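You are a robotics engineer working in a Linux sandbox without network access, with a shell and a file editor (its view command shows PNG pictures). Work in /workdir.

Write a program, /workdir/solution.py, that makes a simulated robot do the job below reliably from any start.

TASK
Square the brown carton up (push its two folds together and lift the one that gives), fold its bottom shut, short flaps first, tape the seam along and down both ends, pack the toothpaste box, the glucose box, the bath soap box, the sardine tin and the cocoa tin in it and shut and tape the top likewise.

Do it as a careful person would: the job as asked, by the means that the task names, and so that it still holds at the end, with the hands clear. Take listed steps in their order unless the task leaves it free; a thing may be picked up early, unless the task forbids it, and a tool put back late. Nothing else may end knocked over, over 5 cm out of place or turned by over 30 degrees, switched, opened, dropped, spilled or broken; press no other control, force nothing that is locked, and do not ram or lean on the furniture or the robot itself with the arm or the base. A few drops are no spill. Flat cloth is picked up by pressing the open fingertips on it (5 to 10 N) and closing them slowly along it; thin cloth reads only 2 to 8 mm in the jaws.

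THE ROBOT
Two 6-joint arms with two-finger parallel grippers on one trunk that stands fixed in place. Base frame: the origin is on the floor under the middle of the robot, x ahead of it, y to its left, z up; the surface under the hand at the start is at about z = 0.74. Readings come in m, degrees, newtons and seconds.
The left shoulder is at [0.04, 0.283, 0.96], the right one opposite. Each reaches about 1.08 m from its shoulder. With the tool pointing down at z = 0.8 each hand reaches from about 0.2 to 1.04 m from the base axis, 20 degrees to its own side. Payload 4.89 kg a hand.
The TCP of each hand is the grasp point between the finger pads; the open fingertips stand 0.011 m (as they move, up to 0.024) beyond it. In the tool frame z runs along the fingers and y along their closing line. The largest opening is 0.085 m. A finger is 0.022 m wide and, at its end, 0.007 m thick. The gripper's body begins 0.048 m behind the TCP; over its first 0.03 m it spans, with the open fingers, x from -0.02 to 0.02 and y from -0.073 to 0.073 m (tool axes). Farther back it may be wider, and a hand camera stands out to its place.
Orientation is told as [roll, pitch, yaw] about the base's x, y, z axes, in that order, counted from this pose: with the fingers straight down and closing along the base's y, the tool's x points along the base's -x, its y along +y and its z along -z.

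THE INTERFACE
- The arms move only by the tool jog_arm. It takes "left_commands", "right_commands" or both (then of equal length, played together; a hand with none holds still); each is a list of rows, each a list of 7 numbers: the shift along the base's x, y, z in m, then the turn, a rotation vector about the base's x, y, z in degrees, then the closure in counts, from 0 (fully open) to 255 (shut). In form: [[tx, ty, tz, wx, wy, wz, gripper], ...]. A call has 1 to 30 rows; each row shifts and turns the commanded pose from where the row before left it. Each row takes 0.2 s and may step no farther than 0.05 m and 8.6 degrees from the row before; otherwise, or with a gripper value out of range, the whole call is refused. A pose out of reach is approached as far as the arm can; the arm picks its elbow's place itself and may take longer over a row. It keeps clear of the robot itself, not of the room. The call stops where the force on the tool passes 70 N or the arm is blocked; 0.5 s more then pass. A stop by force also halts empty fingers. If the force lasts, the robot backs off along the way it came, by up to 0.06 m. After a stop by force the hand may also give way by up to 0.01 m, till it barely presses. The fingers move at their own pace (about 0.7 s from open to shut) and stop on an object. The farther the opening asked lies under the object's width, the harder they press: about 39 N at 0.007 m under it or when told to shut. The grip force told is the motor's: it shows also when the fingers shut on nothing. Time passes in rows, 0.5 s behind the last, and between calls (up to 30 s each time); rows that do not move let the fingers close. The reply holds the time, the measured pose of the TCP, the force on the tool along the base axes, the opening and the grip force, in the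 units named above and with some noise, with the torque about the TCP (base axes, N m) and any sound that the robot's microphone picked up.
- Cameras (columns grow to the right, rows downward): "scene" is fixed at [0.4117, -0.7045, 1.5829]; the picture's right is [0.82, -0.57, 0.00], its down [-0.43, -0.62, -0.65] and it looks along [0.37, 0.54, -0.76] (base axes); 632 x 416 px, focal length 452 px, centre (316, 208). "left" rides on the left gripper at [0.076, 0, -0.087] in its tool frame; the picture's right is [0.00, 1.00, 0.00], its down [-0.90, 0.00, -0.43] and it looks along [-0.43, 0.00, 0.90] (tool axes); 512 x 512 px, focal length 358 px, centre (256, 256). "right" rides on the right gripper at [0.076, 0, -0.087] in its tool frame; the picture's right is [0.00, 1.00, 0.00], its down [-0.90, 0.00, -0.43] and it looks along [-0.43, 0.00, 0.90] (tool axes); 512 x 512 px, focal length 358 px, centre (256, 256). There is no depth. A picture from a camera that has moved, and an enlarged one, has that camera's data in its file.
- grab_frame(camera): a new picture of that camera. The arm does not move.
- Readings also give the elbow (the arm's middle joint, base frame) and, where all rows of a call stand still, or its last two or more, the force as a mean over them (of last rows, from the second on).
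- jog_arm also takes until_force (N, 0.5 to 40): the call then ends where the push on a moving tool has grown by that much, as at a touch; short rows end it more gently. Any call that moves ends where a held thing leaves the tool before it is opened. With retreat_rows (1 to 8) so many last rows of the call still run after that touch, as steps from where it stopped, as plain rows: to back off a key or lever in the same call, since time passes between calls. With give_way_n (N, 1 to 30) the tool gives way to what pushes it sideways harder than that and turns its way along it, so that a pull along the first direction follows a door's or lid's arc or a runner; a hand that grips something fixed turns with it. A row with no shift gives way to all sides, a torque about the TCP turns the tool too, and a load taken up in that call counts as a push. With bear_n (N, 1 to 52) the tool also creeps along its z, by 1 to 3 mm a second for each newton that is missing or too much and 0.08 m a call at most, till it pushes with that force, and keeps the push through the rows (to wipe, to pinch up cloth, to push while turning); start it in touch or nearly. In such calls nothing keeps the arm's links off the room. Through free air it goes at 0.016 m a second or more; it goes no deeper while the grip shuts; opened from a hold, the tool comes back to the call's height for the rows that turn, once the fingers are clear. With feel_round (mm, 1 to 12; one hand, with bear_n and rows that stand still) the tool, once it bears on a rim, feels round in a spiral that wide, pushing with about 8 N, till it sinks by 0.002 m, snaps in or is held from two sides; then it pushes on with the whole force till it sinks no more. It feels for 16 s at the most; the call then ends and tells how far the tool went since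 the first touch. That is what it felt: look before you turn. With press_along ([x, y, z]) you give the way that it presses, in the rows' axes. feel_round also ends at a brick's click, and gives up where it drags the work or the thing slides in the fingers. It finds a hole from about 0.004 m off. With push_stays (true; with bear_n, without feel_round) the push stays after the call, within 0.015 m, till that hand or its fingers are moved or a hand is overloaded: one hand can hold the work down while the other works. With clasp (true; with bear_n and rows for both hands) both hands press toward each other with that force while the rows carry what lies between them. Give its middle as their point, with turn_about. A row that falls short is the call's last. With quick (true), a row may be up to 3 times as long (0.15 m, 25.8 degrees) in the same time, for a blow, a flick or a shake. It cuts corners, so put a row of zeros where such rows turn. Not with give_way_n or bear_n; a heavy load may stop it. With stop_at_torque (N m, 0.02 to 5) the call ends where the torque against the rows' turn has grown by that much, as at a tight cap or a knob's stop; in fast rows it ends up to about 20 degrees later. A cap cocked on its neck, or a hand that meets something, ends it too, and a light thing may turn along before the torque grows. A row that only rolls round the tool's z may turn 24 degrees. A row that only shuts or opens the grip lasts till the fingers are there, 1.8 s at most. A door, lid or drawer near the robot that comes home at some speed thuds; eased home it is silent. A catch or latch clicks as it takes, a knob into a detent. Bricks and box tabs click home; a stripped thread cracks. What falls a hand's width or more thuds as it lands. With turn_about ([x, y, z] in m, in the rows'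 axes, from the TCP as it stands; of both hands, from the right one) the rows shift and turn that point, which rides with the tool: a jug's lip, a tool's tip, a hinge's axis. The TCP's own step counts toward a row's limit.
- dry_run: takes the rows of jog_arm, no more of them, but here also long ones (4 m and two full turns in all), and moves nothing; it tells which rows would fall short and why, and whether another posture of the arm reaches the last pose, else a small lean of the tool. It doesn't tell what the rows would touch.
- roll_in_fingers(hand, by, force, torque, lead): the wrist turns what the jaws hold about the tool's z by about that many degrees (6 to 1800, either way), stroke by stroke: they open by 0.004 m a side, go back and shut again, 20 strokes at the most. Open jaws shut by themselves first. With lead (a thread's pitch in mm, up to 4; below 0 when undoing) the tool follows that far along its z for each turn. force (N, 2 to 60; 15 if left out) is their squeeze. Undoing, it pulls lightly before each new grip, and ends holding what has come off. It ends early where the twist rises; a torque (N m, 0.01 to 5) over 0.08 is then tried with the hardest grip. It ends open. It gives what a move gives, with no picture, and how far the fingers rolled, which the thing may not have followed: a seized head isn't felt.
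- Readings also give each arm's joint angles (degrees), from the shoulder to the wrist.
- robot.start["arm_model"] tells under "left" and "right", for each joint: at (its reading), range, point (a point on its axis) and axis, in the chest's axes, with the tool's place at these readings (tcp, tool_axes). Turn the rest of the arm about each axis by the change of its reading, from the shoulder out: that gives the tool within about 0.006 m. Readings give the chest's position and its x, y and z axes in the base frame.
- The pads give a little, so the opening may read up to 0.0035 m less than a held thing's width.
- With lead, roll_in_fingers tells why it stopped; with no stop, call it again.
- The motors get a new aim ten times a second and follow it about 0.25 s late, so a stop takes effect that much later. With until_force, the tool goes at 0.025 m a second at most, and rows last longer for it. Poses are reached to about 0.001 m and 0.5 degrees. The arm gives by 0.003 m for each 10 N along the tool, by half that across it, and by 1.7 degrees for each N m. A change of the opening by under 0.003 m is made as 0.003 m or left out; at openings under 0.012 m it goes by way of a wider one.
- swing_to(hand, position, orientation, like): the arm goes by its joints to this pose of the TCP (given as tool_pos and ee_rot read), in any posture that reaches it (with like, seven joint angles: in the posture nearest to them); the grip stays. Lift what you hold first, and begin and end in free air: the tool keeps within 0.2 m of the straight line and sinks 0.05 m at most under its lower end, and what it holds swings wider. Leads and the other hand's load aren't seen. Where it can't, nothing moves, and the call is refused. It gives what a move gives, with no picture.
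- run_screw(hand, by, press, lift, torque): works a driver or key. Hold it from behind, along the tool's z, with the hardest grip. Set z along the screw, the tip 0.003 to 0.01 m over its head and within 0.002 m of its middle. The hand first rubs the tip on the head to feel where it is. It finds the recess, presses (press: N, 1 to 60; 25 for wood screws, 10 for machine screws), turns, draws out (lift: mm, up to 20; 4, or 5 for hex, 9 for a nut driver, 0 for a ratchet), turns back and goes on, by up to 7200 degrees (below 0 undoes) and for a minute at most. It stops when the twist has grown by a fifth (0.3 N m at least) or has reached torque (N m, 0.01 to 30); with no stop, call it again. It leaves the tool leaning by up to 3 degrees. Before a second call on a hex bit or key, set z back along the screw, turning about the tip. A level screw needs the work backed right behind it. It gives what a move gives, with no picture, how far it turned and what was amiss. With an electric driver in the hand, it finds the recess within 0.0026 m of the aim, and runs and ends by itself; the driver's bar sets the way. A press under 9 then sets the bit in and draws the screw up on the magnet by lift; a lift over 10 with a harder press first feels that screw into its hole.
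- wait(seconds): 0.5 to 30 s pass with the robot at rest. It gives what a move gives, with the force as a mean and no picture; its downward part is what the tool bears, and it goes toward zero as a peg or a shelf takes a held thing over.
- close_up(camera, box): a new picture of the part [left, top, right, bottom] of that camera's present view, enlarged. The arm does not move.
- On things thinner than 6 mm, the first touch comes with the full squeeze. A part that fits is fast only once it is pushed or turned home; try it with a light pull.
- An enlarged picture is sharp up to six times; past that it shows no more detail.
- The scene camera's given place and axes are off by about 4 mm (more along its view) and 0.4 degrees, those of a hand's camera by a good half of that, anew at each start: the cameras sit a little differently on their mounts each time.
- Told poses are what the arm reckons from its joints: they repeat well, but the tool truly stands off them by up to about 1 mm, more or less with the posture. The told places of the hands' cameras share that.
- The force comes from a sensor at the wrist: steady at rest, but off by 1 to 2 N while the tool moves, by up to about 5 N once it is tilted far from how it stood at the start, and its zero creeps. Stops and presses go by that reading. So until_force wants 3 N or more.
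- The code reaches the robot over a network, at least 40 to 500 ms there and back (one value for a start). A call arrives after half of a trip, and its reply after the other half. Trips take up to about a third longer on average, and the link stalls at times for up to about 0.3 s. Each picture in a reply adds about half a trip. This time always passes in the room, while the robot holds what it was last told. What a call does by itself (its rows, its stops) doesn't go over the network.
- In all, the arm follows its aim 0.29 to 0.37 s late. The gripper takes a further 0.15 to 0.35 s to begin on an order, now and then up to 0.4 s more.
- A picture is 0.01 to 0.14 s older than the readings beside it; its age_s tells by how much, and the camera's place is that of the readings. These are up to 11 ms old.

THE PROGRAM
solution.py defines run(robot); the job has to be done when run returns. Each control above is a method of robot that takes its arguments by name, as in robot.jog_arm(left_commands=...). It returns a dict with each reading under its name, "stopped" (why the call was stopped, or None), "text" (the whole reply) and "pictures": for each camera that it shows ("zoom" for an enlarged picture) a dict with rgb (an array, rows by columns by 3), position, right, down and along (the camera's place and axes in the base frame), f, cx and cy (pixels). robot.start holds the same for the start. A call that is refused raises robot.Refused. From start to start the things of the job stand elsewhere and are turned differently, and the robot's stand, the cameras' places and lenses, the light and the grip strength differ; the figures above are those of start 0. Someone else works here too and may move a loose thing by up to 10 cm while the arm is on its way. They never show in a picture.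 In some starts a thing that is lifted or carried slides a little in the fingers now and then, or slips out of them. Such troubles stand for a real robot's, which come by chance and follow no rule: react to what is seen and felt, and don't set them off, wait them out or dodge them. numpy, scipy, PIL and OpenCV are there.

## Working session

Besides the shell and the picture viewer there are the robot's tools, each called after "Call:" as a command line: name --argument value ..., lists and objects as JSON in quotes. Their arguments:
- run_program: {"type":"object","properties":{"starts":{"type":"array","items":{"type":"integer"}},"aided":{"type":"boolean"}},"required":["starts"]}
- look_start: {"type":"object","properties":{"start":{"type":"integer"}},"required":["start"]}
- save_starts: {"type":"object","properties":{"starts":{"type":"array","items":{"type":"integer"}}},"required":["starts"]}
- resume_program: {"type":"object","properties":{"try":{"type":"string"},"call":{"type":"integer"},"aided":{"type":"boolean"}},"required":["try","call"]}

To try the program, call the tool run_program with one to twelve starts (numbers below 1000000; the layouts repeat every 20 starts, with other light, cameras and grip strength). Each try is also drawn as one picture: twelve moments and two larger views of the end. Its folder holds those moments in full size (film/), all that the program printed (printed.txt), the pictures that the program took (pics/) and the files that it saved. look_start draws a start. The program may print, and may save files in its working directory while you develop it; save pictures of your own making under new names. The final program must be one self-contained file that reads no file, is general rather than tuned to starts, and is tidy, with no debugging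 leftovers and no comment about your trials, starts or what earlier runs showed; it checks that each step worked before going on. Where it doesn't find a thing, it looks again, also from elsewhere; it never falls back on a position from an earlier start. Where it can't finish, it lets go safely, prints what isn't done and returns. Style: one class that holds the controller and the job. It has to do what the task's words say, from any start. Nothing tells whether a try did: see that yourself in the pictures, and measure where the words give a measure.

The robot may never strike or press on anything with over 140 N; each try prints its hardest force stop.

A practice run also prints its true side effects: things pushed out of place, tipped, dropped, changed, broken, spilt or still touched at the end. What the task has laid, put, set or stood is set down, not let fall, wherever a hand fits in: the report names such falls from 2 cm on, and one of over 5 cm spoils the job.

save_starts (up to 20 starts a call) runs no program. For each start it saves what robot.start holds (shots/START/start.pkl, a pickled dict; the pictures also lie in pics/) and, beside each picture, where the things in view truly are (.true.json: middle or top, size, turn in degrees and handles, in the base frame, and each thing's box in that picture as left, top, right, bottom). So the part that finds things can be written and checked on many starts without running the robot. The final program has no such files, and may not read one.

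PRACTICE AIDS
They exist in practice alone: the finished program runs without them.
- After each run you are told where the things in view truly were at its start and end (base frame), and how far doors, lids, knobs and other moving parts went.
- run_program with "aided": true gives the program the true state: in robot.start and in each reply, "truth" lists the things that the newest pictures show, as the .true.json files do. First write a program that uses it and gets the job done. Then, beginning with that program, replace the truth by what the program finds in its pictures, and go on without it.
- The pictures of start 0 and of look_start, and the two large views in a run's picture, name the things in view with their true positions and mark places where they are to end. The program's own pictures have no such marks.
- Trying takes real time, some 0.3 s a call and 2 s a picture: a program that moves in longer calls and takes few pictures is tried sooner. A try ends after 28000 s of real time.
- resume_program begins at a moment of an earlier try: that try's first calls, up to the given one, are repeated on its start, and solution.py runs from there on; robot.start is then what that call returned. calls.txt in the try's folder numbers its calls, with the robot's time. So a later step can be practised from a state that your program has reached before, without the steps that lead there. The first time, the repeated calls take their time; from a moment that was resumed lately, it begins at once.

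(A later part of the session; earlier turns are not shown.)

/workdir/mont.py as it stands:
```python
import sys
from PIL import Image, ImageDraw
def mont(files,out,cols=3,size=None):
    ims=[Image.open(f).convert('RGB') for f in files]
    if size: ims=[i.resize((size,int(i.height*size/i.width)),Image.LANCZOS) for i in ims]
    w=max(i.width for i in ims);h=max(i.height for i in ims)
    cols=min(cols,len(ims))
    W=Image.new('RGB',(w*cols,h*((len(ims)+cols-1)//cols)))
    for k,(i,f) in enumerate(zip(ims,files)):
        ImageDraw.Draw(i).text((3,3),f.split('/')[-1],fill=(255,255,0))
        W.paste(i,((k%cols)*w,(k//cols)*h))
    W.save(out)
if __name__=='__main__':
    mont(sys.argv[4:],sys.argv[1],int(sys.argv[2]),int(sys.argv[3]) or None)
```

```bash
cd /workdir; cat src/b_vision.py
```

```text
# Colours as (log R/G, log B/G), in the light that gives the table its listed colour
HUES = {
    "table": [(-0.33, -0.12), (-0.25, -0.11)],
    "white": [(-0.03, 0.0), (0.04, -0.1), (-0.13, 0.05)],
    "card": [(0.19, -0.27), (0.24, -0.36)],
    "tape": [(0.34, -0.6)],
    "orange": [(0.5, -0.9), (0.55, -1.3)],
    "pink": [(0.22, 0.13), (0.45, 0.2), (0.9, 0.45)],
    "red": [(0.8, -0.07)],
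    "blue": [(-0.3, 0.16), (-0.7, 0.27), (-1.3, 0.33)],
    "gold": [(0.02, -0.27), (0.1, -0.5)],
    "green": [(-0.3, -0.5)],
}
COLOURS = [*HUES, "dark"]
# What each thing shows: first the colour that gives it away, then its other colours
LOOKS = {
    "sardine tin": ("gold", "blue", "white"),
    "glucose box": ("orange", "white", "tape"),
    "cocoa tin": ("white",),
    "bath soap box": ("pink", "red"),
    "toothpaste box": ("blue", "white"),
    GUN: ("red",),
    "carton": ("card", "tape"),
}
# Matches from which a thing is taken for certain, and under which it counts as not seen
CERTAIN, UNSEEN = 0.85, 0.55


def colour_map(rgb, shade):
    """The index in COLOURS of every pixel, after balancing the picture on the table.

    Pixels count as dark where the log of their light lies under the table's by more than the shade.
    """
    logs = np.log(cv2.GaussianBlur(rgb.astype(np.float32), (0, 0), 0.7) + 4)
    hue = np.stack([logs[..., 0] - logs[..., 1], logs[..., 2] - logs[..., 1]], -1)
    light = logs.mean(-1)
    table = (np.abs(hue @ [1, 1] + 0.44) < 0.16) & (np.abs(hue @ [1, -1] + 0.18) < 0.4) & (light > 3.7)
    level = 4.6
    if table.mean() > 0.02:
        hue += HUES["table"][0] - np.median(hue[table], axis=0)
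        level = np.median(light[table])
    index, samples = zip(*[(i, sample) for i, name in enumerate(HUES) for sample in HUES[name]])
    colours = np.array(index, np.uint8)[cKDTree(samples).query(hue)[1]]
    neutral = np.isin(colours, [COLOURS.index(name) for name in ("white", "gold")])
    colours[(light < level - shade) | (neutral & (light < level - 0.45))] = COLOURS.index("dark")
    return colours


def read_view(picture, opening, shade=1.1):
    """A hand camera's picture with its colours; the hand's own fingers count as dark."""
    view = dict(picture, colours=colour_map(picture["rgb"], shade), clear=np.ones(picture["rgb"].shape[:2], np.uint8))
    for side in (1, -1):
        finger = [(x, side * (opening / 2 + y), z) for x in (-0.0125, 0.0125)
                  for y, z in ((-0.001, -0.03), (-0.001, tip_length(opening) + 0.001), (0.009, tip_length(opening) + 0.001),
                               (0.016, 0.005), (0.035, -0.035))]
        outline = pixels(dict(view, **CAMERA_IN_TOOL), finger).astype(np.int32)
        cv2.fillConvexPoly(view["clear"], cv2.convexHull(outline), 0)
    view["colours"][view["clear"] == 0] = COLOURS.index("dark")
    return view


def showing(view, *names):
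    return np.isin(view["colours"], [COLOURS.index(name) for name in names])


def pixels(view, points):
    """Where points fall in a picture, as (column, row) indices."""
    local = (np.asarray(points) - view["position"]) @ np.column_stack([view["right"], view["down"], view["along"]])
    return view["f"] * local[..., :2] / np.maximum(local[..., 2:], 0.01) + [view["cx"] - 0.5, view["cy"] - 0.5]


def sample(image, spots, outside=None):
    """Values of an image at (column, row) spots; beyond its border those of the border, or the given value."""
    mode = {"mode": "nearest"} if outside is None else {"cval": outside}
    return ndimage.map_coordinates(image, [spots[..., 1], spots[..., 0]], order=1, output=float, **mode)


def table_grid(height, spacing=0.005):
    x, y = np.meshgrid(np.arange(0.2, 1.25, spacing), np.arange(-1.0, 0.7, spacing), indexing="ij")
    return np.stack([x, y, np.full(x.shape, TABLE + height)], -1)


def block(half_u, half_v, bottom, top):
    return np.array([(u, v, z) for u in (-half_u, half_u) for v in (-half_v, half_v) for z in (bottom, top)])


def appearance(name, posture):
    """A thing's colours, and the convex parts that show them as corner points in its own axes."""
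    colours = LOOKS[name]
    if name == GUN:
        handle = block(0.066, 0.0105, 0.016, 0.043) + [-0.0865, -0.0145, 0]
        head = np.vstack([circle(GUN_HUB, ROLL_RADIUS), circle([*GUN_ROLLER[:2], GUN_HUB[2]], ROLLER_RADIUS, 8)])
        more, parts = (((), [circle(GUN_HUB, HUB_RADIUS), handle]),
                       (("white", "gold"), [np.minimum(handle, [-0.045, 1, 1]), GUN_PLATE]),
                       (("orange", "tape", "card"), [handle, np.vstack([head, head - 0.048 * Z])]))[min(posture, 2)]
        return colours + more, [resting(part, posture) for part in parts]
    length, width, height = GOODS[name][0]
    points = block(length / 2, width / 2, 0, height)
    if name.endswith("tin"):
        radius = width / 2 if name == ROUND else 0.016
        corners = block(length / 2 - radius, width / 2 - radius, 0 if posture else height, height)
        points = np.vstack([circle(corner, radius) for corner in np.unique(corners, axis=0)])
        colours = ("green", *colours) if posture else colours
    return colours, [points[:, [0, 2, 1]] + [0, -height / 2, width / 2] if posture else points]


def carton_shape(stage):
    """The carton's corner points in its own axes; the flaps are a little narrower than their walls."""
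    height = HEIGHT[stage]
    if stage == "flat":
        return np.vstack([block(FLAT_U, FLAT_V - 0.006, 0, height), block(0.05, FLAT_V - 0.002, 0, height)])
    if stage.startswith("lying"):
        points = np.vstack([block(FLAT_U - 0.001, HALF_V - 0.006, 0, height), block(FLAT_U - 0.004, HALF_V, 0.006, height - 0.006)])
        return np.minimum(points, [0.05, 1, 1]) if stage == "lying taped" else points
    return np.vstack([block(HALF_U, HALF_V - 0.006, 0.002, height), block(HALF_U - 0.006, HALF_V, 0.002, height - 0.003)])


def silhouette(view, part):
    corners = pixels(view, part)
    return corners[cv2.convexHull(corners.astype(np.float32), returnPoints=False)[:, 0]]


def own_pixels(view, colours):
    """1 where a picture shows these colours or small print within them, nan where it is dark, else 0."""
    own = showing(view, *colours)
    own |= ndimage.binary_closing(own, np.ones((3, 3)))
    patches = ndimage.label(~own)[0]
    own |= (np.bincount(patches.ravel()) < 600)[patches]
    return np.where(own, 1.0, np.where(showing(view, "dark"), np.nan, 0.0))


def row_sums(own):
    """Running sums along the rows of a score that is 1 on own pixels, 0 on dark ones and -1 on the rest."""
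    score = cv2.GaussianBlur(np.nan_to_num(2 * own - 1), (0, 0), 2.0)
    return np.cumsum(score, axis=1) - score / 2


def cover(view, sums, part):
    """The summed score within the silhouette of a convex part."""
    hull = silhouette(view, part)
    top, bottom = np.clip([hull[:, 1].min(), hull[:, 1].max()], 0, len(sums) - 1)
    if bottom - top < 1 or hull[:, 0].max() < 0 or hull[:, 0].min() > sums.shape[1]:
        return 0.0
    rows = top + (np.arange(160) + 0.5) * (bottom - top) / 160
    hull = np.roll(hull, -hull[:, 1].argmin(), 0)
    lowest = hull[:, 1].argmax()
    chains = hull[:lowest + 1], np.vstack([hull[:1], hull[:lowest - 1:-1]])
    right, left = (np.column_stack([np.interp(rows, chain[:, 1], chain[:, 0]), rows]) for chain in chains)
    return (sample(sums, right) - sample(sums, left)).mean() * (bottom - top)


def match(views, owns, parts):
    """Up to 1: how much of the visible silhouette has own pixels just inside it and none just outside."""
    contrast, length = [], []
    for view, own in zip(views, owns):
        for part in parts:
            hull = silhouette(view, part)
            edges = np.roll(hull, -1, 0) - hull
            spots = hull + edges * np.linspace(0.05, 0.95, 10)[:, None, None]
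            sizes = np.maximum(np.linalg.norm(edges, axis=1, keepdims=True), 1e-6)
            distance = np.linalg.norm(part.mean(0) - view["position"])
            band = max(4.0, (0.0035 + 0.016 * np.ptp(part, axis=0).max()) * view["f"] / distance)
            outward = band * edges[:, ::-1] * [1, -1] / sizes
            contrast.append((sample(own, spots - outward, np.nan) - np.nan_to_num(sample(own, spots + outward, np.nan))).ravel())
            length.append(np.tile(sizes[:, 0] * distance, 10))
    contrast, length = np.concatenate(contrast), np.concatenate(length)
    seen = np.isfinite(contrast)
    return contrast[seen] @ length[seen] / max(length[seen].sum(), 0.5 * length.sum() / len(views))


def fit(views, colours, parts_at, starts, scale):
    """The values that best lay the parts over these colours, and how well they match.

    Each start is a list of guesses, of which the best is refined.
    """
    owns = [own_pixels(view, colours) for view in views]
    sums = [row_sums(own) for own in owns]

    def loss(values):
        return -sum(cover(view, running, part) for part in parts_at(values) for view, running in zip(views, sums))

    found = [(np.zeros(len(scale)), 0.0)]
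    for guesses in starts:
        values = min(guesses, key=loss)
        for size in (1.0, 0.3):
            simplex = values + size * np.vstack([np.zeros(len(scale)), np.diag(scale)])
            values = optimize.minimize(loss, values, method="Nelder-Mead",
                                       options={"initial_simplex": simplex, "xatol": 0.1, "fatol": 0.3}).x
        found.append((values, match(views, owns, parts_at(values))))
        if found[-1][1] > CERTAIN:
            break
    return max(found, key=lambda result: result[1])


def locate(views, colours, parts, size, where, hint=None):
    """Finds a thing where a patch of its first colour, about that wide, shows; gives its place and match."""
    grid = table_grid(parts[0][:, 2].max())
    density = 0.0
    for view in views:
        shown = sample(showing(view, colours[0]), pixels(view, grid), 0) * where(grid)
        density = np.maximum(density, ndimage.gaussian_filter(shown, size / 0.015) - ndimage.gaussian_filter(shown, size / 0.006))
    peaks = (density == ndimage.maximum_filter(density, int(size / 0.005))) & (density > 0.05)
    starts = [[np.array([*(seed - turn(Z, yaw) @ parts[0].mean(0))[:2], yaw]) for yaw in range(-180, 180, 6)]
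              for seed in grid[peaks][np.argsort(-density[peaks])][:6]]
    return fit(views, colours, lambda place: [on_table(place, part) for part in parts],
               starts if hint is None else [[hint]] + starts, (0.01, 0.01, 8))


def tape_contrast(view, carton, points):
    """How much yellower the carton is at these points of the seam's plane than to both sides of them."""
    logs = np.log(cv2.GaussianBlur(view["rgb"].astype(np.float32), (0, 0), 1.5) + 4)
    on, off = ([sample(logs[..., 0] - logs[..., 2], pixels(view, on_table(carton, points + side * u * X))) for side in (1, -1)]
               for u in (0.011, 0.045))
    return np.mean(on, axis=0) - np.mean(off, axis=0)
```

```bash
cd /workdir; ls runs/048_start200/film; grep -n "def apart" -A4 src/a_head.py; F=""; for s in 200 201 202 203 204 205; do F="$F $(ls runs/048_start$s/pics/*.png | sort | tail -n 3 | tr '\n' ' ')"; done; echo $F; for s in 200 201; do ls runs/048_start$s/pics/*.png | tail -6; done
```

```text
00_0s.png
01_36s.png
02_62s.png
03_97s.png
04_140s.png
05_176s.png
06_251s.png
07_310s.png
08_431s.png
09_597s.png
10_664s.png
11_760s.png
196:def apart(first, second, period=180.0):
197-    """How far two places differ, with a turn counted at 0.1 m from the middle."""
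198-    return np.hypot(*(first[:2] - second[:2])) + 0.1 * abs(np.radians(wrap(first[2] - second[2], period)))
199-
200-
runs/048_start200/pics/446_right.png runs/048_start200/pics/449_left.png runs/048_start200/pics/450_right.png runs/048_start201/pics/433_right.png runs/048_start201/pics/436_left.png runs/048_start201/pics/437_right.png runs/048_start202/pics/664_right.png runs/048_start202/pics/667_left.png runs/048_start202/pics/668_right.png runs/048_start203/pics/421_right.png runs/048_start203/pics/424_left.png runs/048_start203/pics/425_right.png runs/048_start204/pics/374_right.png runs/048_start204/pics/378_left.png runs/048_start204/pics/379_right.png runs/048_start205/pics/397_right.png runs/048_start205/pics/400_left.png runs/048_start205/pics/401_right.png
runs/048_start200/pics/381_right.png
runs/048_start200/pics/383_right.png
runs/048_start200/pics/386_right.png
runs/048_start200/pics/446_right.png
runs/048_start200/pics/449_left.png
runs/048_start200/pics/450_right.png
runs/048_start201/pics/356_right.png
runs/048_start201/pics/358_right.png
runs/048_start201/pics/361_right.png
runs/048_start201/pics/433_right.png
runs/048_start201/pics/436_left.png
runs/048_start201/pics/437_right.png
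```

```bash
cd /workdir; F=""; for s in 200 201 202 203 204 205 206 207 208 209 210 211; do for p in $(ls runs/048_start$s/pics/*.png | sort | tail -n 2); do cp $p tmp/e_${s}_$(basename $p); F="$F tmp/e_${s}_$(basename $p)"; done; done; python3 mont.py tmp/m.png 6 300 $F; F=""; for s in 200 201 202 203 204 205 206 207 208 209 210 211; do p=$(ls runs/048_start$s/film/11_*); cp $p tmp/f_$s.png; F="$F tmp/f_$s.png"; done; python3 mont.py tmp/m2.png 4 440 $F
```

```text
(no output)
```

View /workdir/tmp/m.png

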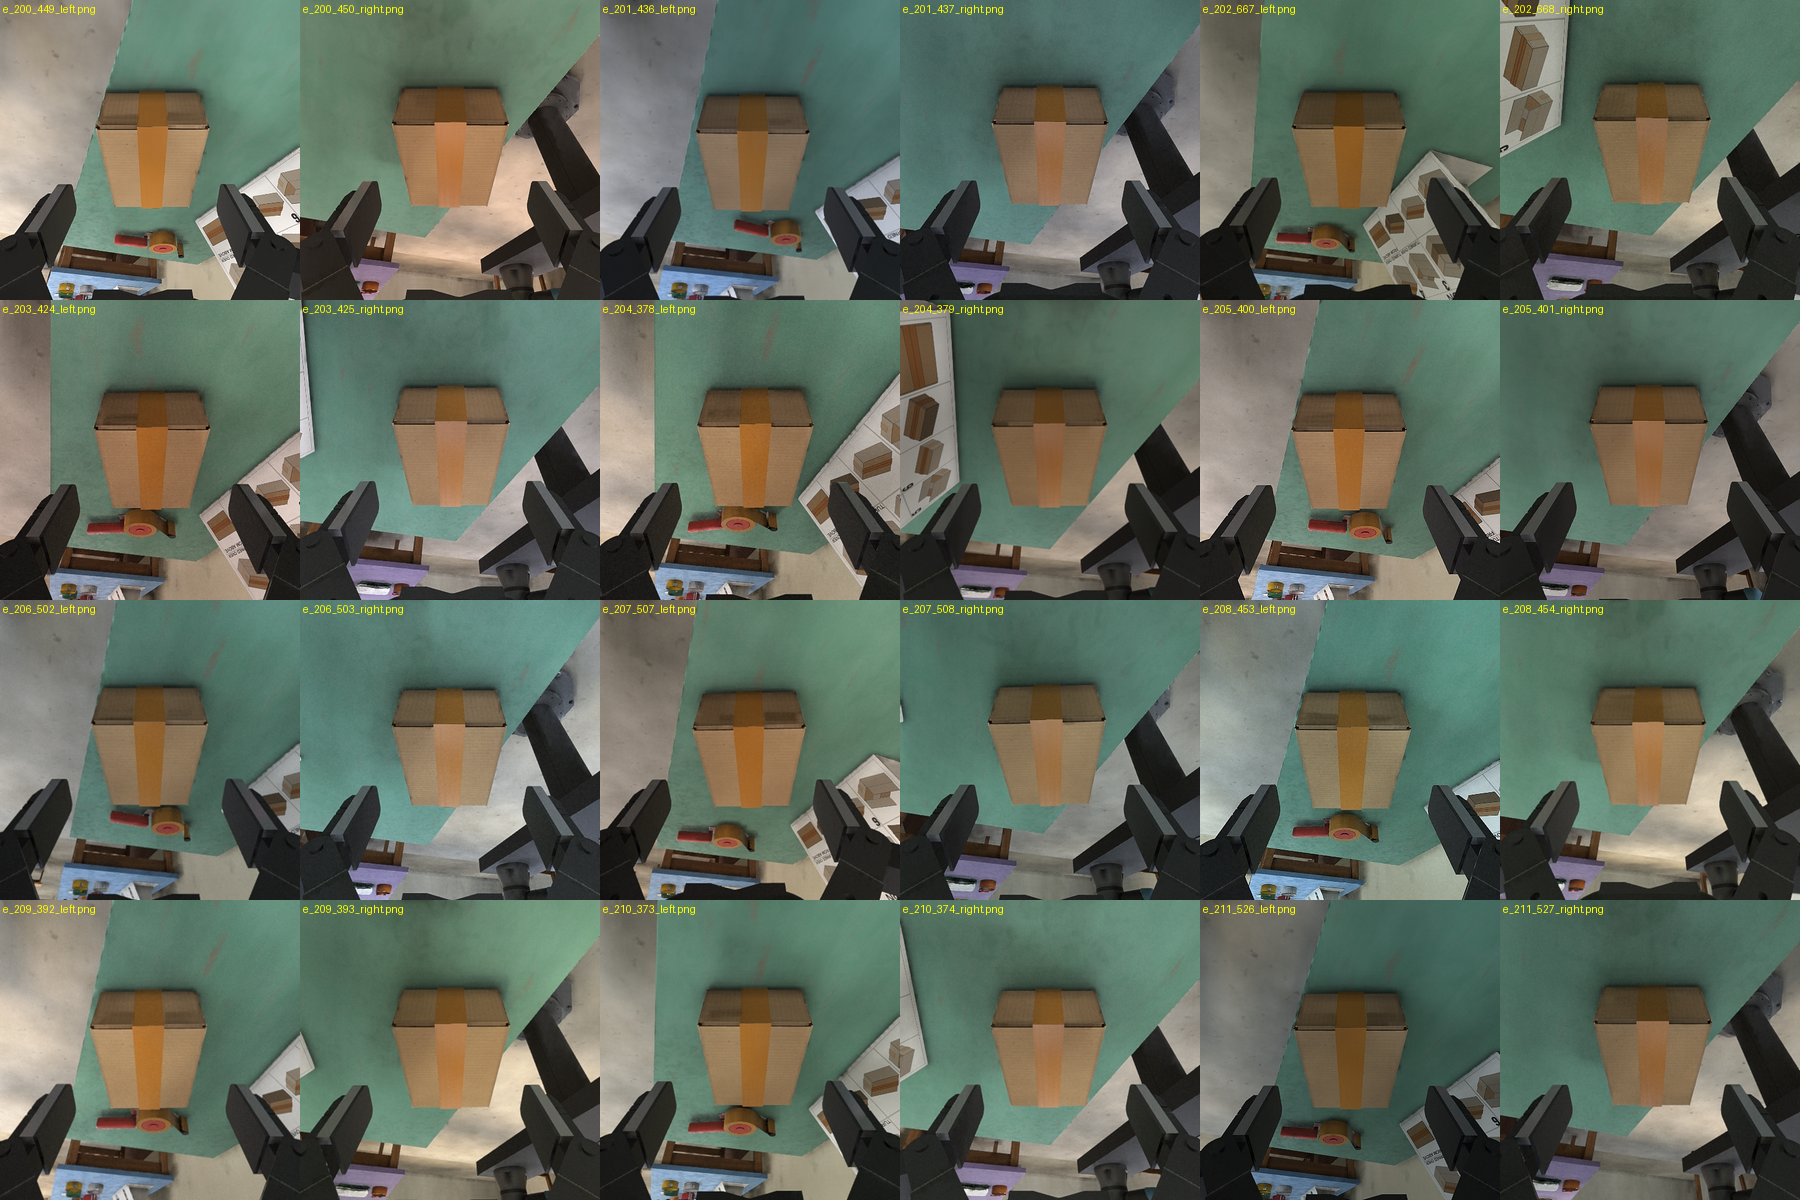

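View /workdir/tmp/m2.png

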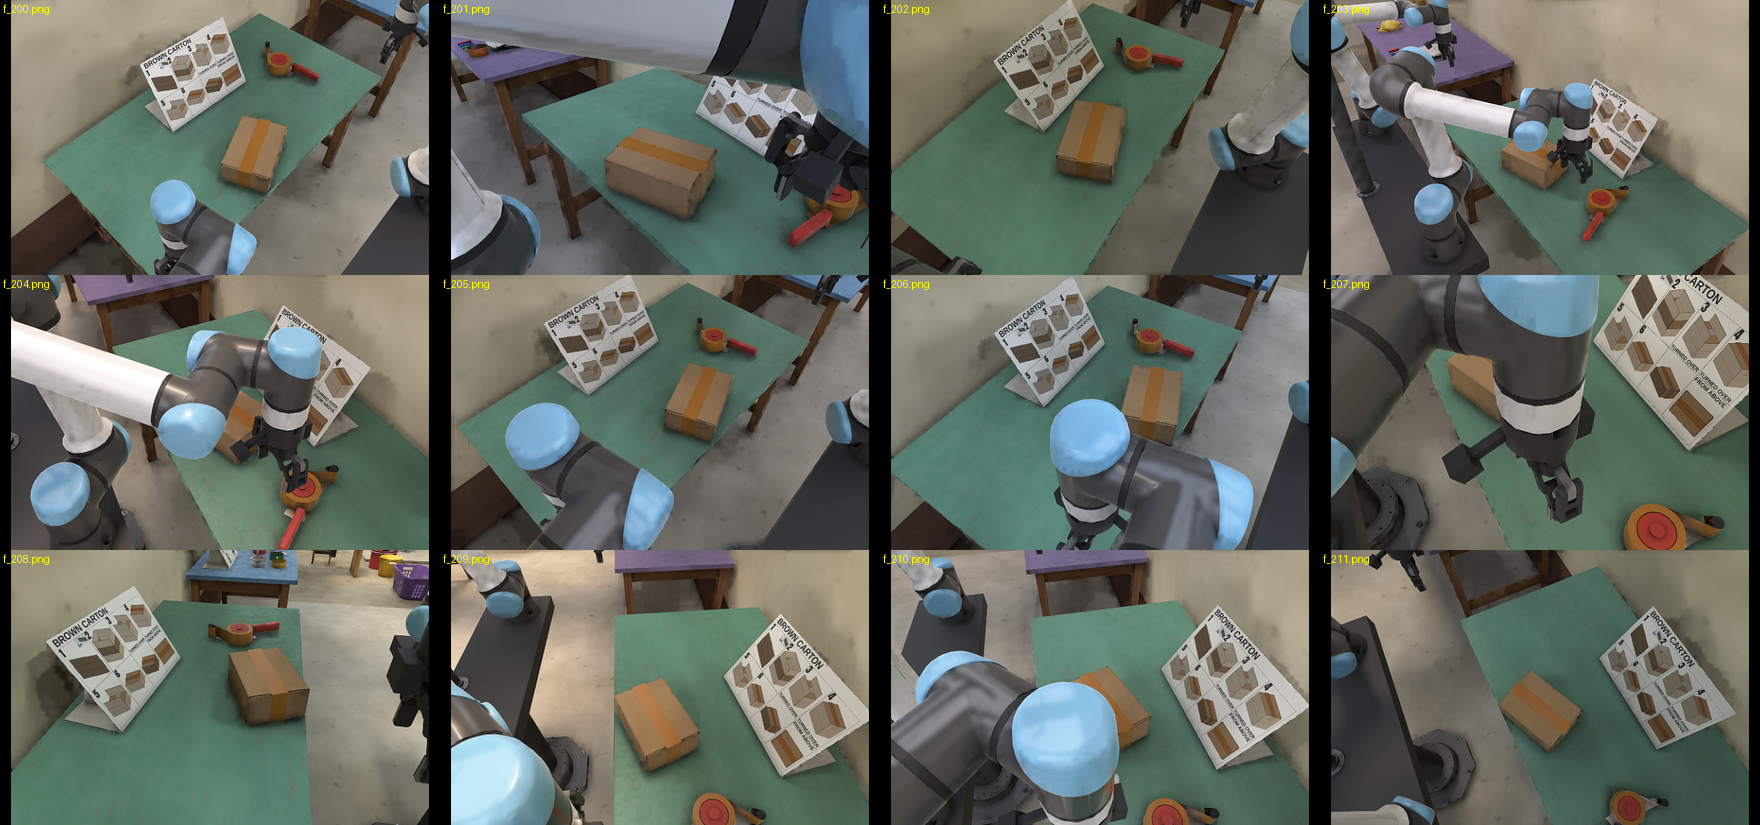

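```bash
cd /workdir; cat runs/048_start211/printed.txt | cut -c1-110; sed -n 1,100p runs/048_start211/calls.txt | tr '\n' ';' | sed 's/ jog_arm//g; s/ s//g'; echo; F=$(ls runs/048_start211/pics/*.png | sort | sed -n 4,19p); python3 mont.py tmp/m.png 4 420 $F
```

```text
Mishap: the glucose box does not come to rest on the table
Mishap: stopped in row 21 (right hand): the held thing left the tool; the commanded pose is now the measured o
Mishap: stopped in row 11 (right hand): the held thing left the tool; the commanded pose is now the measured o
Mishap: the hand met something at the sardine tin
The carton is packed and taped.
1 2.6;2 2.8 grab_frame;3 3.2 grab_frame;4 6.0;5 6.2 grab_frame;6 6.6 grab_frame;7 15.5;8 15.6 grab_frame;9 19.9;10 22.4;11 24.4;12 26.1;13 28.9;14 30.2;15 31.3;16 32.7;17 35.5;18 37.8;19 39.0;20 41.0;21 42.5;22 43.9;23 46.5;24 49.7;25 49.9 grab_frame;26 50.3 grab_frame;27 53.1;28 53.3 grab_frame;29 53.7 grab_frame;30 56.0;31 56.2 grab_frame;32 56.6 grab_frame;33 59.1;34 59.3 grab_frame;35 59.7 grab_frame;36 73.0;37 73.1 grab_frame;38 77.4;39 79.8;40 82.0;41 83.6;42 84.8;43 87.4;44 88.8;45 90.4;46 93.5;47 93.7 grab_frame;48 97.8;49 100.5;50 102.5;51 104.1;52 106.0;53 108.5;54 109.7;55 111.3;56 115.4;57 115.6 grab_frame;58 116.0 grab_frame;59 118.5;60 121.2;61 123.1;62 124.4;63 126.3;64 128.4;65 131.8;66 133.5;67 134.7;68 135.7;69 136.8;70 137.8;71 138.8;72 139.8;73 143.5 wait;74 145.9;75 147.1;76 149.6;77 149.8 grab_frame;78 150.2 grab_frame;79 153.7;80 154.7;81 155.9;82 157.0;83 163.4;84 165.3;85 166.5;86 168.3;87 170.9;88 171.1 grab_frame;89 171.5 grab_frame;90 174.1;91 176.8;92 182.0;93 183.7;94 186.0;95 187.9;96 191.2;97 192.3;98 194.4;99 195.8;100 200.9;
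```

View /workdir/tmp/m.png

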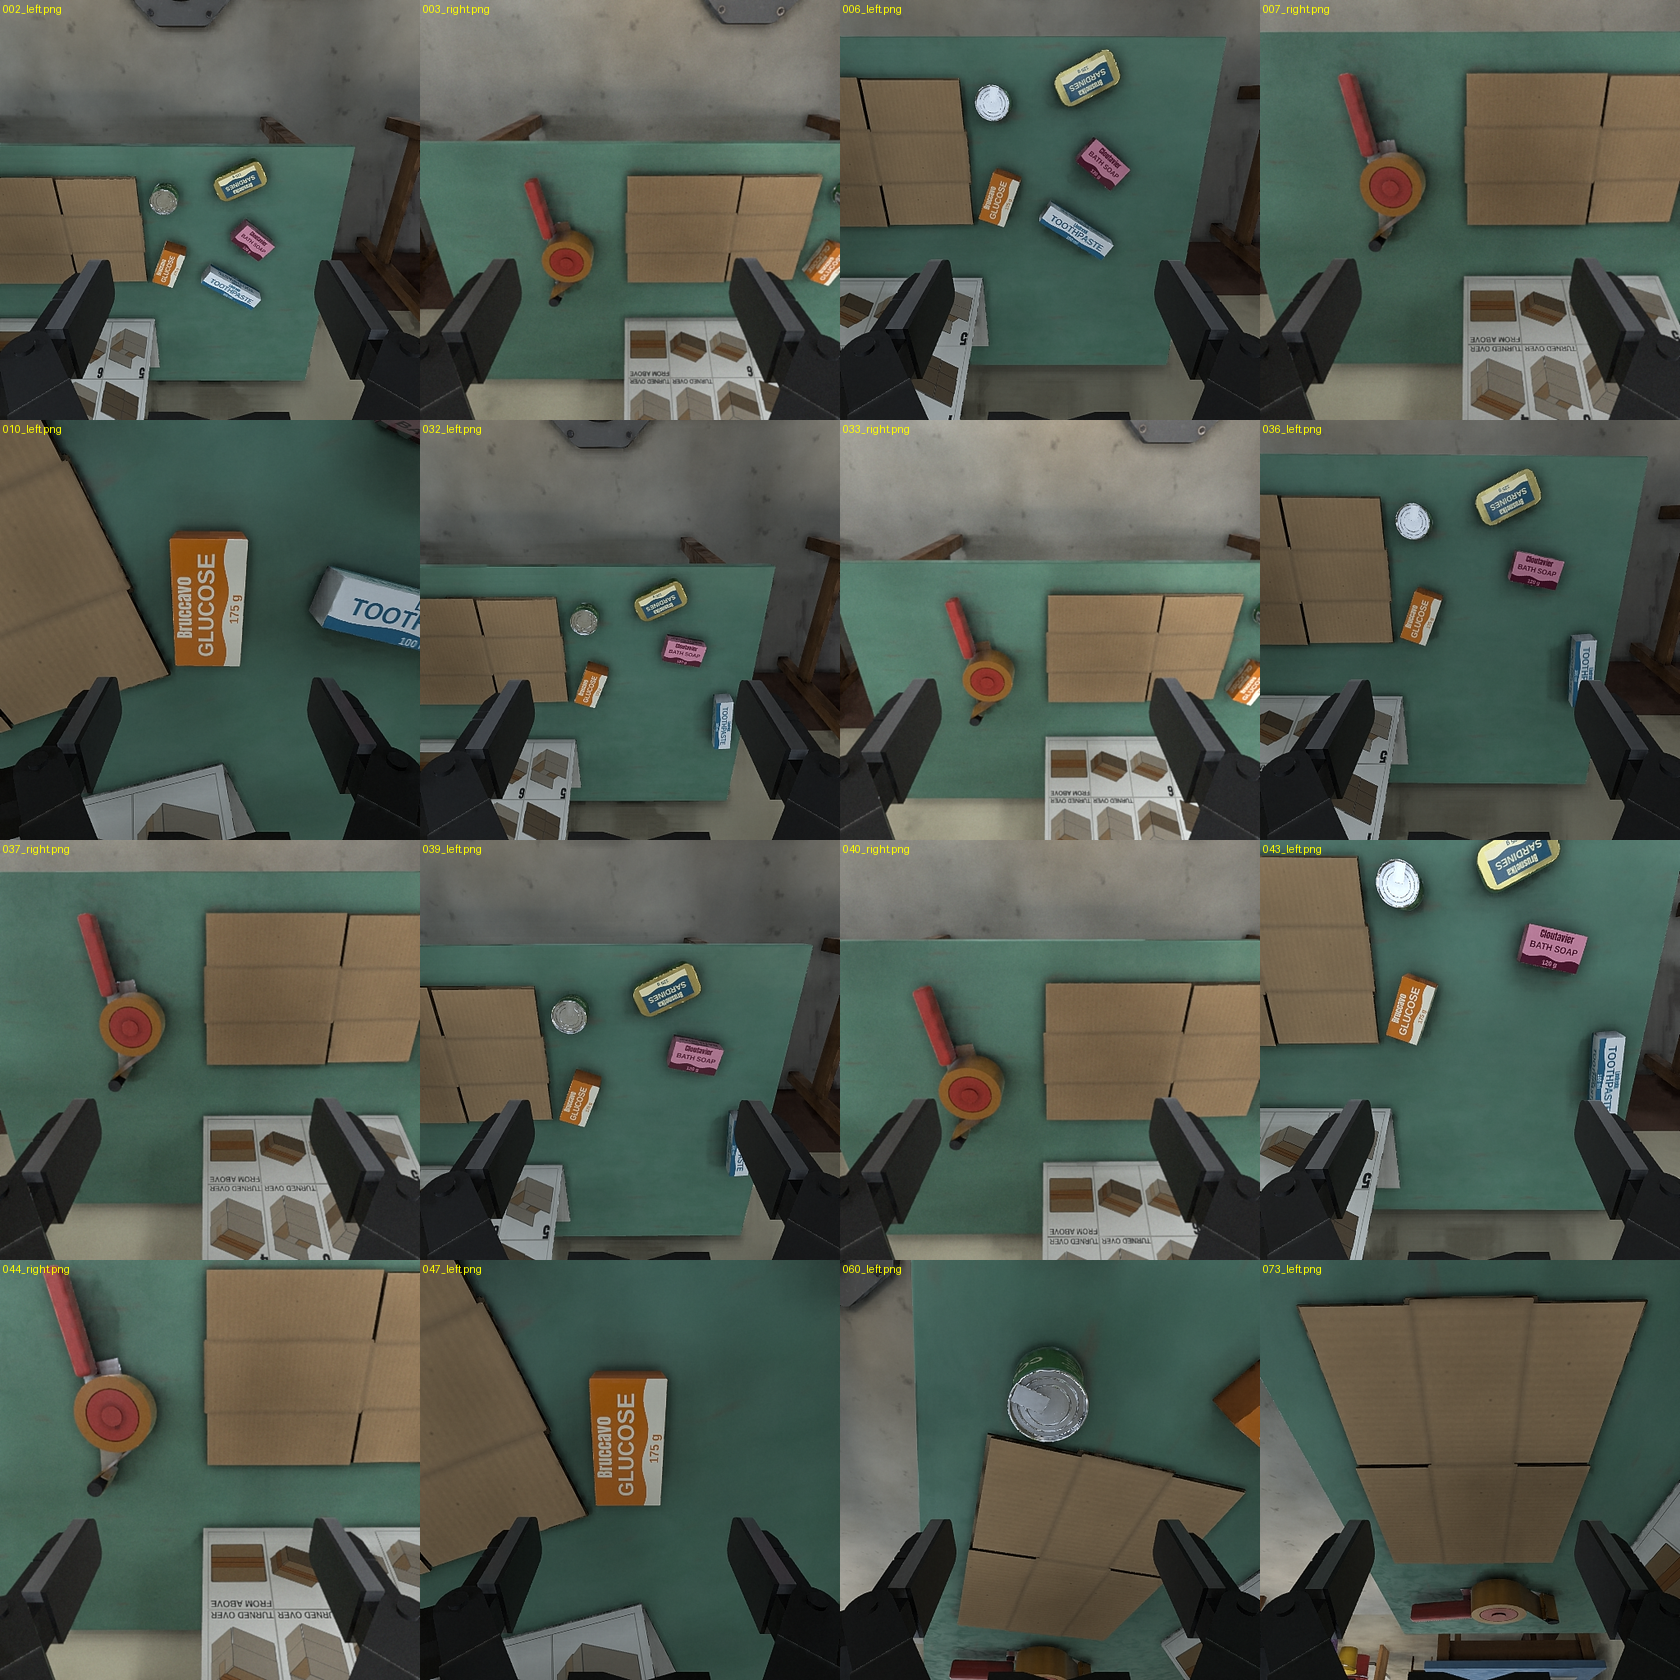

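```bash
cd /workdir; ls runs/048_start211/film; python3 mont.py tmp/m.png 2 800 $(ls runs/048_start211/film/* | head -4); sed -n 1,50p runs/049_start211/log.txt | cut -c1-170
```

```text
00_0s.png
01_41s.png
02_85s.png
03_110s.png
04_156s.png
05_217s.png
06_304s.png
07_425s.png
08_597s.png
09_701s.png
10_822s.png
11_955s.png
1 [3] look_over:543 L(450,110,1240) F(-0.4,0.4,0.0) w85 R(450,-450,1240) F(0.5,0.0,-0.1) w85  C(710,-165,742)y0t0
4 [6] look_over:543 L(680,110,1200) F(-0.5,-0.2,0.5) w85 R(680,-450,1200) F(0.6,-0.4,-0.8) w85  C(710,-165,742)y0t0
   carton flat [ 0.7103 -0.25   -0.1909] q1.00 (0,-0,-0)
   thing tape gun [ 0.724  -0.606  10.6034]  q0.93 (0,-5,1) on
   thing toothpaste box [   0.857     0.1628 -123.9273]  q1.00 (4,3,0) on
   thing glucose box [  0.7869   0.0163 159.8435]  q0.82 (4,3,-0) on
   thing bath soap box [   0.7224    0.2059 -130.5819]  q1.00 (3,3,-1) on
   thing sardine tin [  0.58     0.1713 116.0738]  q1.00 (3,3,0) on
   thing cocoa tin [ 0.6171  0.0161 56.4323]  q1.00 (3,3,0) on
7 [15] approach_good:1226 L(788,15,886) F(0.0,0.1,0.8) w80  C(710,-165,742)y0t0 lw=2
   thing glucose box [  0.7871   0.0145 159.7747]  q1.00 (4,2,-0) on
9 [19] take_good:1238 L(788,15,806) F(0.0,-0.4,0.3) w72  C(710,-165,742)y0t0 lw=2
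10 [22] take_good:1238 L(787,15,766) F(-0.2,0.0,0.9) w72  C(710,-165,742)y0t0 lw=2
11 [24] take_good:1240 L(787,15,766) F(-1.2,0.6,1.4) w50  C(710,-165,742)y0t0 lw=2
12 [25] take_good:1246 L(787,15,828) F(-0.8,0.4,-2.0) w50  C(710,-165,742)y0t0 lw=2
13 [28] move_good:1306 L(785,300,801) F(-0.9,-0.2,-1.6) w50  C(710,-165,742)y0t0 lw=2
14 [31] lower_good:1252 L(786,300,766) F(-0.5,0.0,-1.7) w50 STOP row 1 (left hand): the force on the tool changed by as much as w  C(710,-165,742)y0t0 lw=2
15 [32] lower_good:1259 L(786,300,767) F(-0.3,0.4,0.4) w58  C(710,-165,742)y0t0 lw=2
16 [34] withdraw:1296 L(786,300,886) F(0.0,-0.2,0.2) w58  C(710,-165,742)y0t0
17 [37] approach_good:1226 L(617,16,900) F(-0.1,-0.4,-0.1) w84  C(710,-165,742)y0t0 lw=2
   thing cocoa tin [ 0.6171  0.0122 66.2226]  q1.00 (3,-1,0) on
19 [41] take_good:1238 L(617,12,824) F(-0.4,0.0,-0.3) w76  C(710,-165,742)y0t0 lw=2
20 [44] take_good:1238 L(618,12,780) F(-0.5,-0.9,0.2) w76  C(710,-165,742)y0t0 lw=2
21 [46] take_good:1240 L(617,12,780) F(-0.3,-0.6,2.5) w54  C(710,-165,742)y0t0 lw=2
22 [47] take_good:1246 L(617,12,842) F(0.0,-0.5,-1.1) w54  C(710,-165,742)y0t0 lw=2
23 [49] move_good:1306 L(766,61,816) F(-0.6,-0.5,-1.3) w54  C(710,-165,742)y0t0 lw=2
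24 [52] lower_good:1252 L(765,60,781) F(-0.6,-0.7,1.0) w54 STOP row 1 (left hand): the force on the tool changed by as much as w  C(710,-165,742)y0t0 lw=2
25 [53] lower_good:1259 L(765,60,781) F(-0.2,-0.5,0.2) w63  C(710,-165,742)y0t0 lw=2
26 [55] withdraw:1296 L(760,78,898) F(-0.6,-0.3,-0.7) w63  C(710,-165,742)y0t0 lw=2
27 [59] find_carton:625 L(711,-80,940) F(-0.3,-0.1,-0.7) w85 R(710,-421,940) F(0.3,-0.4,0.4) w85  C(710,-165,742)y0t0 lw=2
   carton flat [ 0.7132 -0.2511 -0.1271] q1.00 (3,-1,-0)
30 [62] square_up:695 L(715,-27,815) F(-1.0,-0.2,0.8) w39 R(713,-475,815) F(0.3,-0.2,-0.4) w38  C(710,-165,742)y0t0 lw=2
31 [65] square_up:696 L(713,-28,764) F(-0.6,0.0,0.1) w39 R(713,-475,765) F(0.8,-0.7,0.3) w38  C(710,-165,742)y0t0 lw=2
32 [67] square_up:698 R(713,-458,764) F(0.4,-1.0,0.1) w38 STOP row 6 (right hand): the force on the tool changed by as much as   C(711,-157,742)y0t0 lw=2
33 [68] square_up:722 L(714,-23,764) F(0.1,6.9,0.4) w39 R(712,-455,779) F(0.9,-8.3,-0.4) w38  C(711,-154,746)y0t2 lw=2
34 [70] square_up:724 L(715,-16,764) F(-0.4,28.0,3.0) w39 R(714,-445,781) F(-0.1,-31.6,1.9) w38  C(712,-146,742)y0t0 lw=8
35 [72] swing:720 L(714,-35,764) F(-0.1,11.1,0.3) w39 R(713,-451,835) F(0.3,-9.3,1.4) w38  C(711,-167,742)y0t0 lw=27
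36 [75] swing:720 L(714,-99,767) F(-0.5,1.6,-2.2) w39 R(713,-308,914) F(0.1,-4.8,-0.2) w38  C(711,-275,752)y0t5 lw=125
37 [77] square_up:734 L(714,20,886) F(0.0,-1.6,-1.5) w39  C(711,-273,742)y0t0 lw=119
38 [78] square_up:735 R(713,-281,901) F(0.4,-2.2,0.3) w38  C(711,-267,742)y0t0 lw=128
39 [79] square_up:738 R(713,-273,896) F(0.4,-1.5,0.4) w38  C(711,-266,742)y0t0 lw=130
40 [80] square_up:738 R(713,-268,893) F(-0.2,-1.6,0.1) w38  C(711,-264,742)y0t0 lw=132
41 [81] square_up:738 R(713,-264,889) F(0.3,-2.3,-0.5) w38  C(711,-263,742)y0t0 lw=134
42 [82] square_up:738 R(713,-259,887) F(0.2,-3.3,2.6) w38  C(711,-262,742)y0t0 lw=135
43 [83] square_up:738 R(713,-256,887) F(0.4,-6.6,10.7) w39  C(711,-258,742)y0t0 lw=135
45 [89] square_up:742 R(712,-392,917) F(0.4,-0.9,0.0) w38  C(711,-258,742)y0t0 lw=93
46 [90] square_up:743 R(712,-442,946) F(0.4,-0.7,0.2) w38  C(711,-258,742)y0t0
47 [93] find_carton:625 L(714,-31,1027) F(-0.3,-0.2,-0.5) w85 R(713,-471,1027) F(0.9,0.0,0.6) w85  C(711,-258,742)y0t0
   carton lying [ 0.7142 -0.2579 -0.3209] q0.96 
50 [97] tip_over:763 L(712,-92,831) F(0.9,0.1,-0.3) w85 R(710,-422,832) F(1.0,-0.2,1.5) w85  
```

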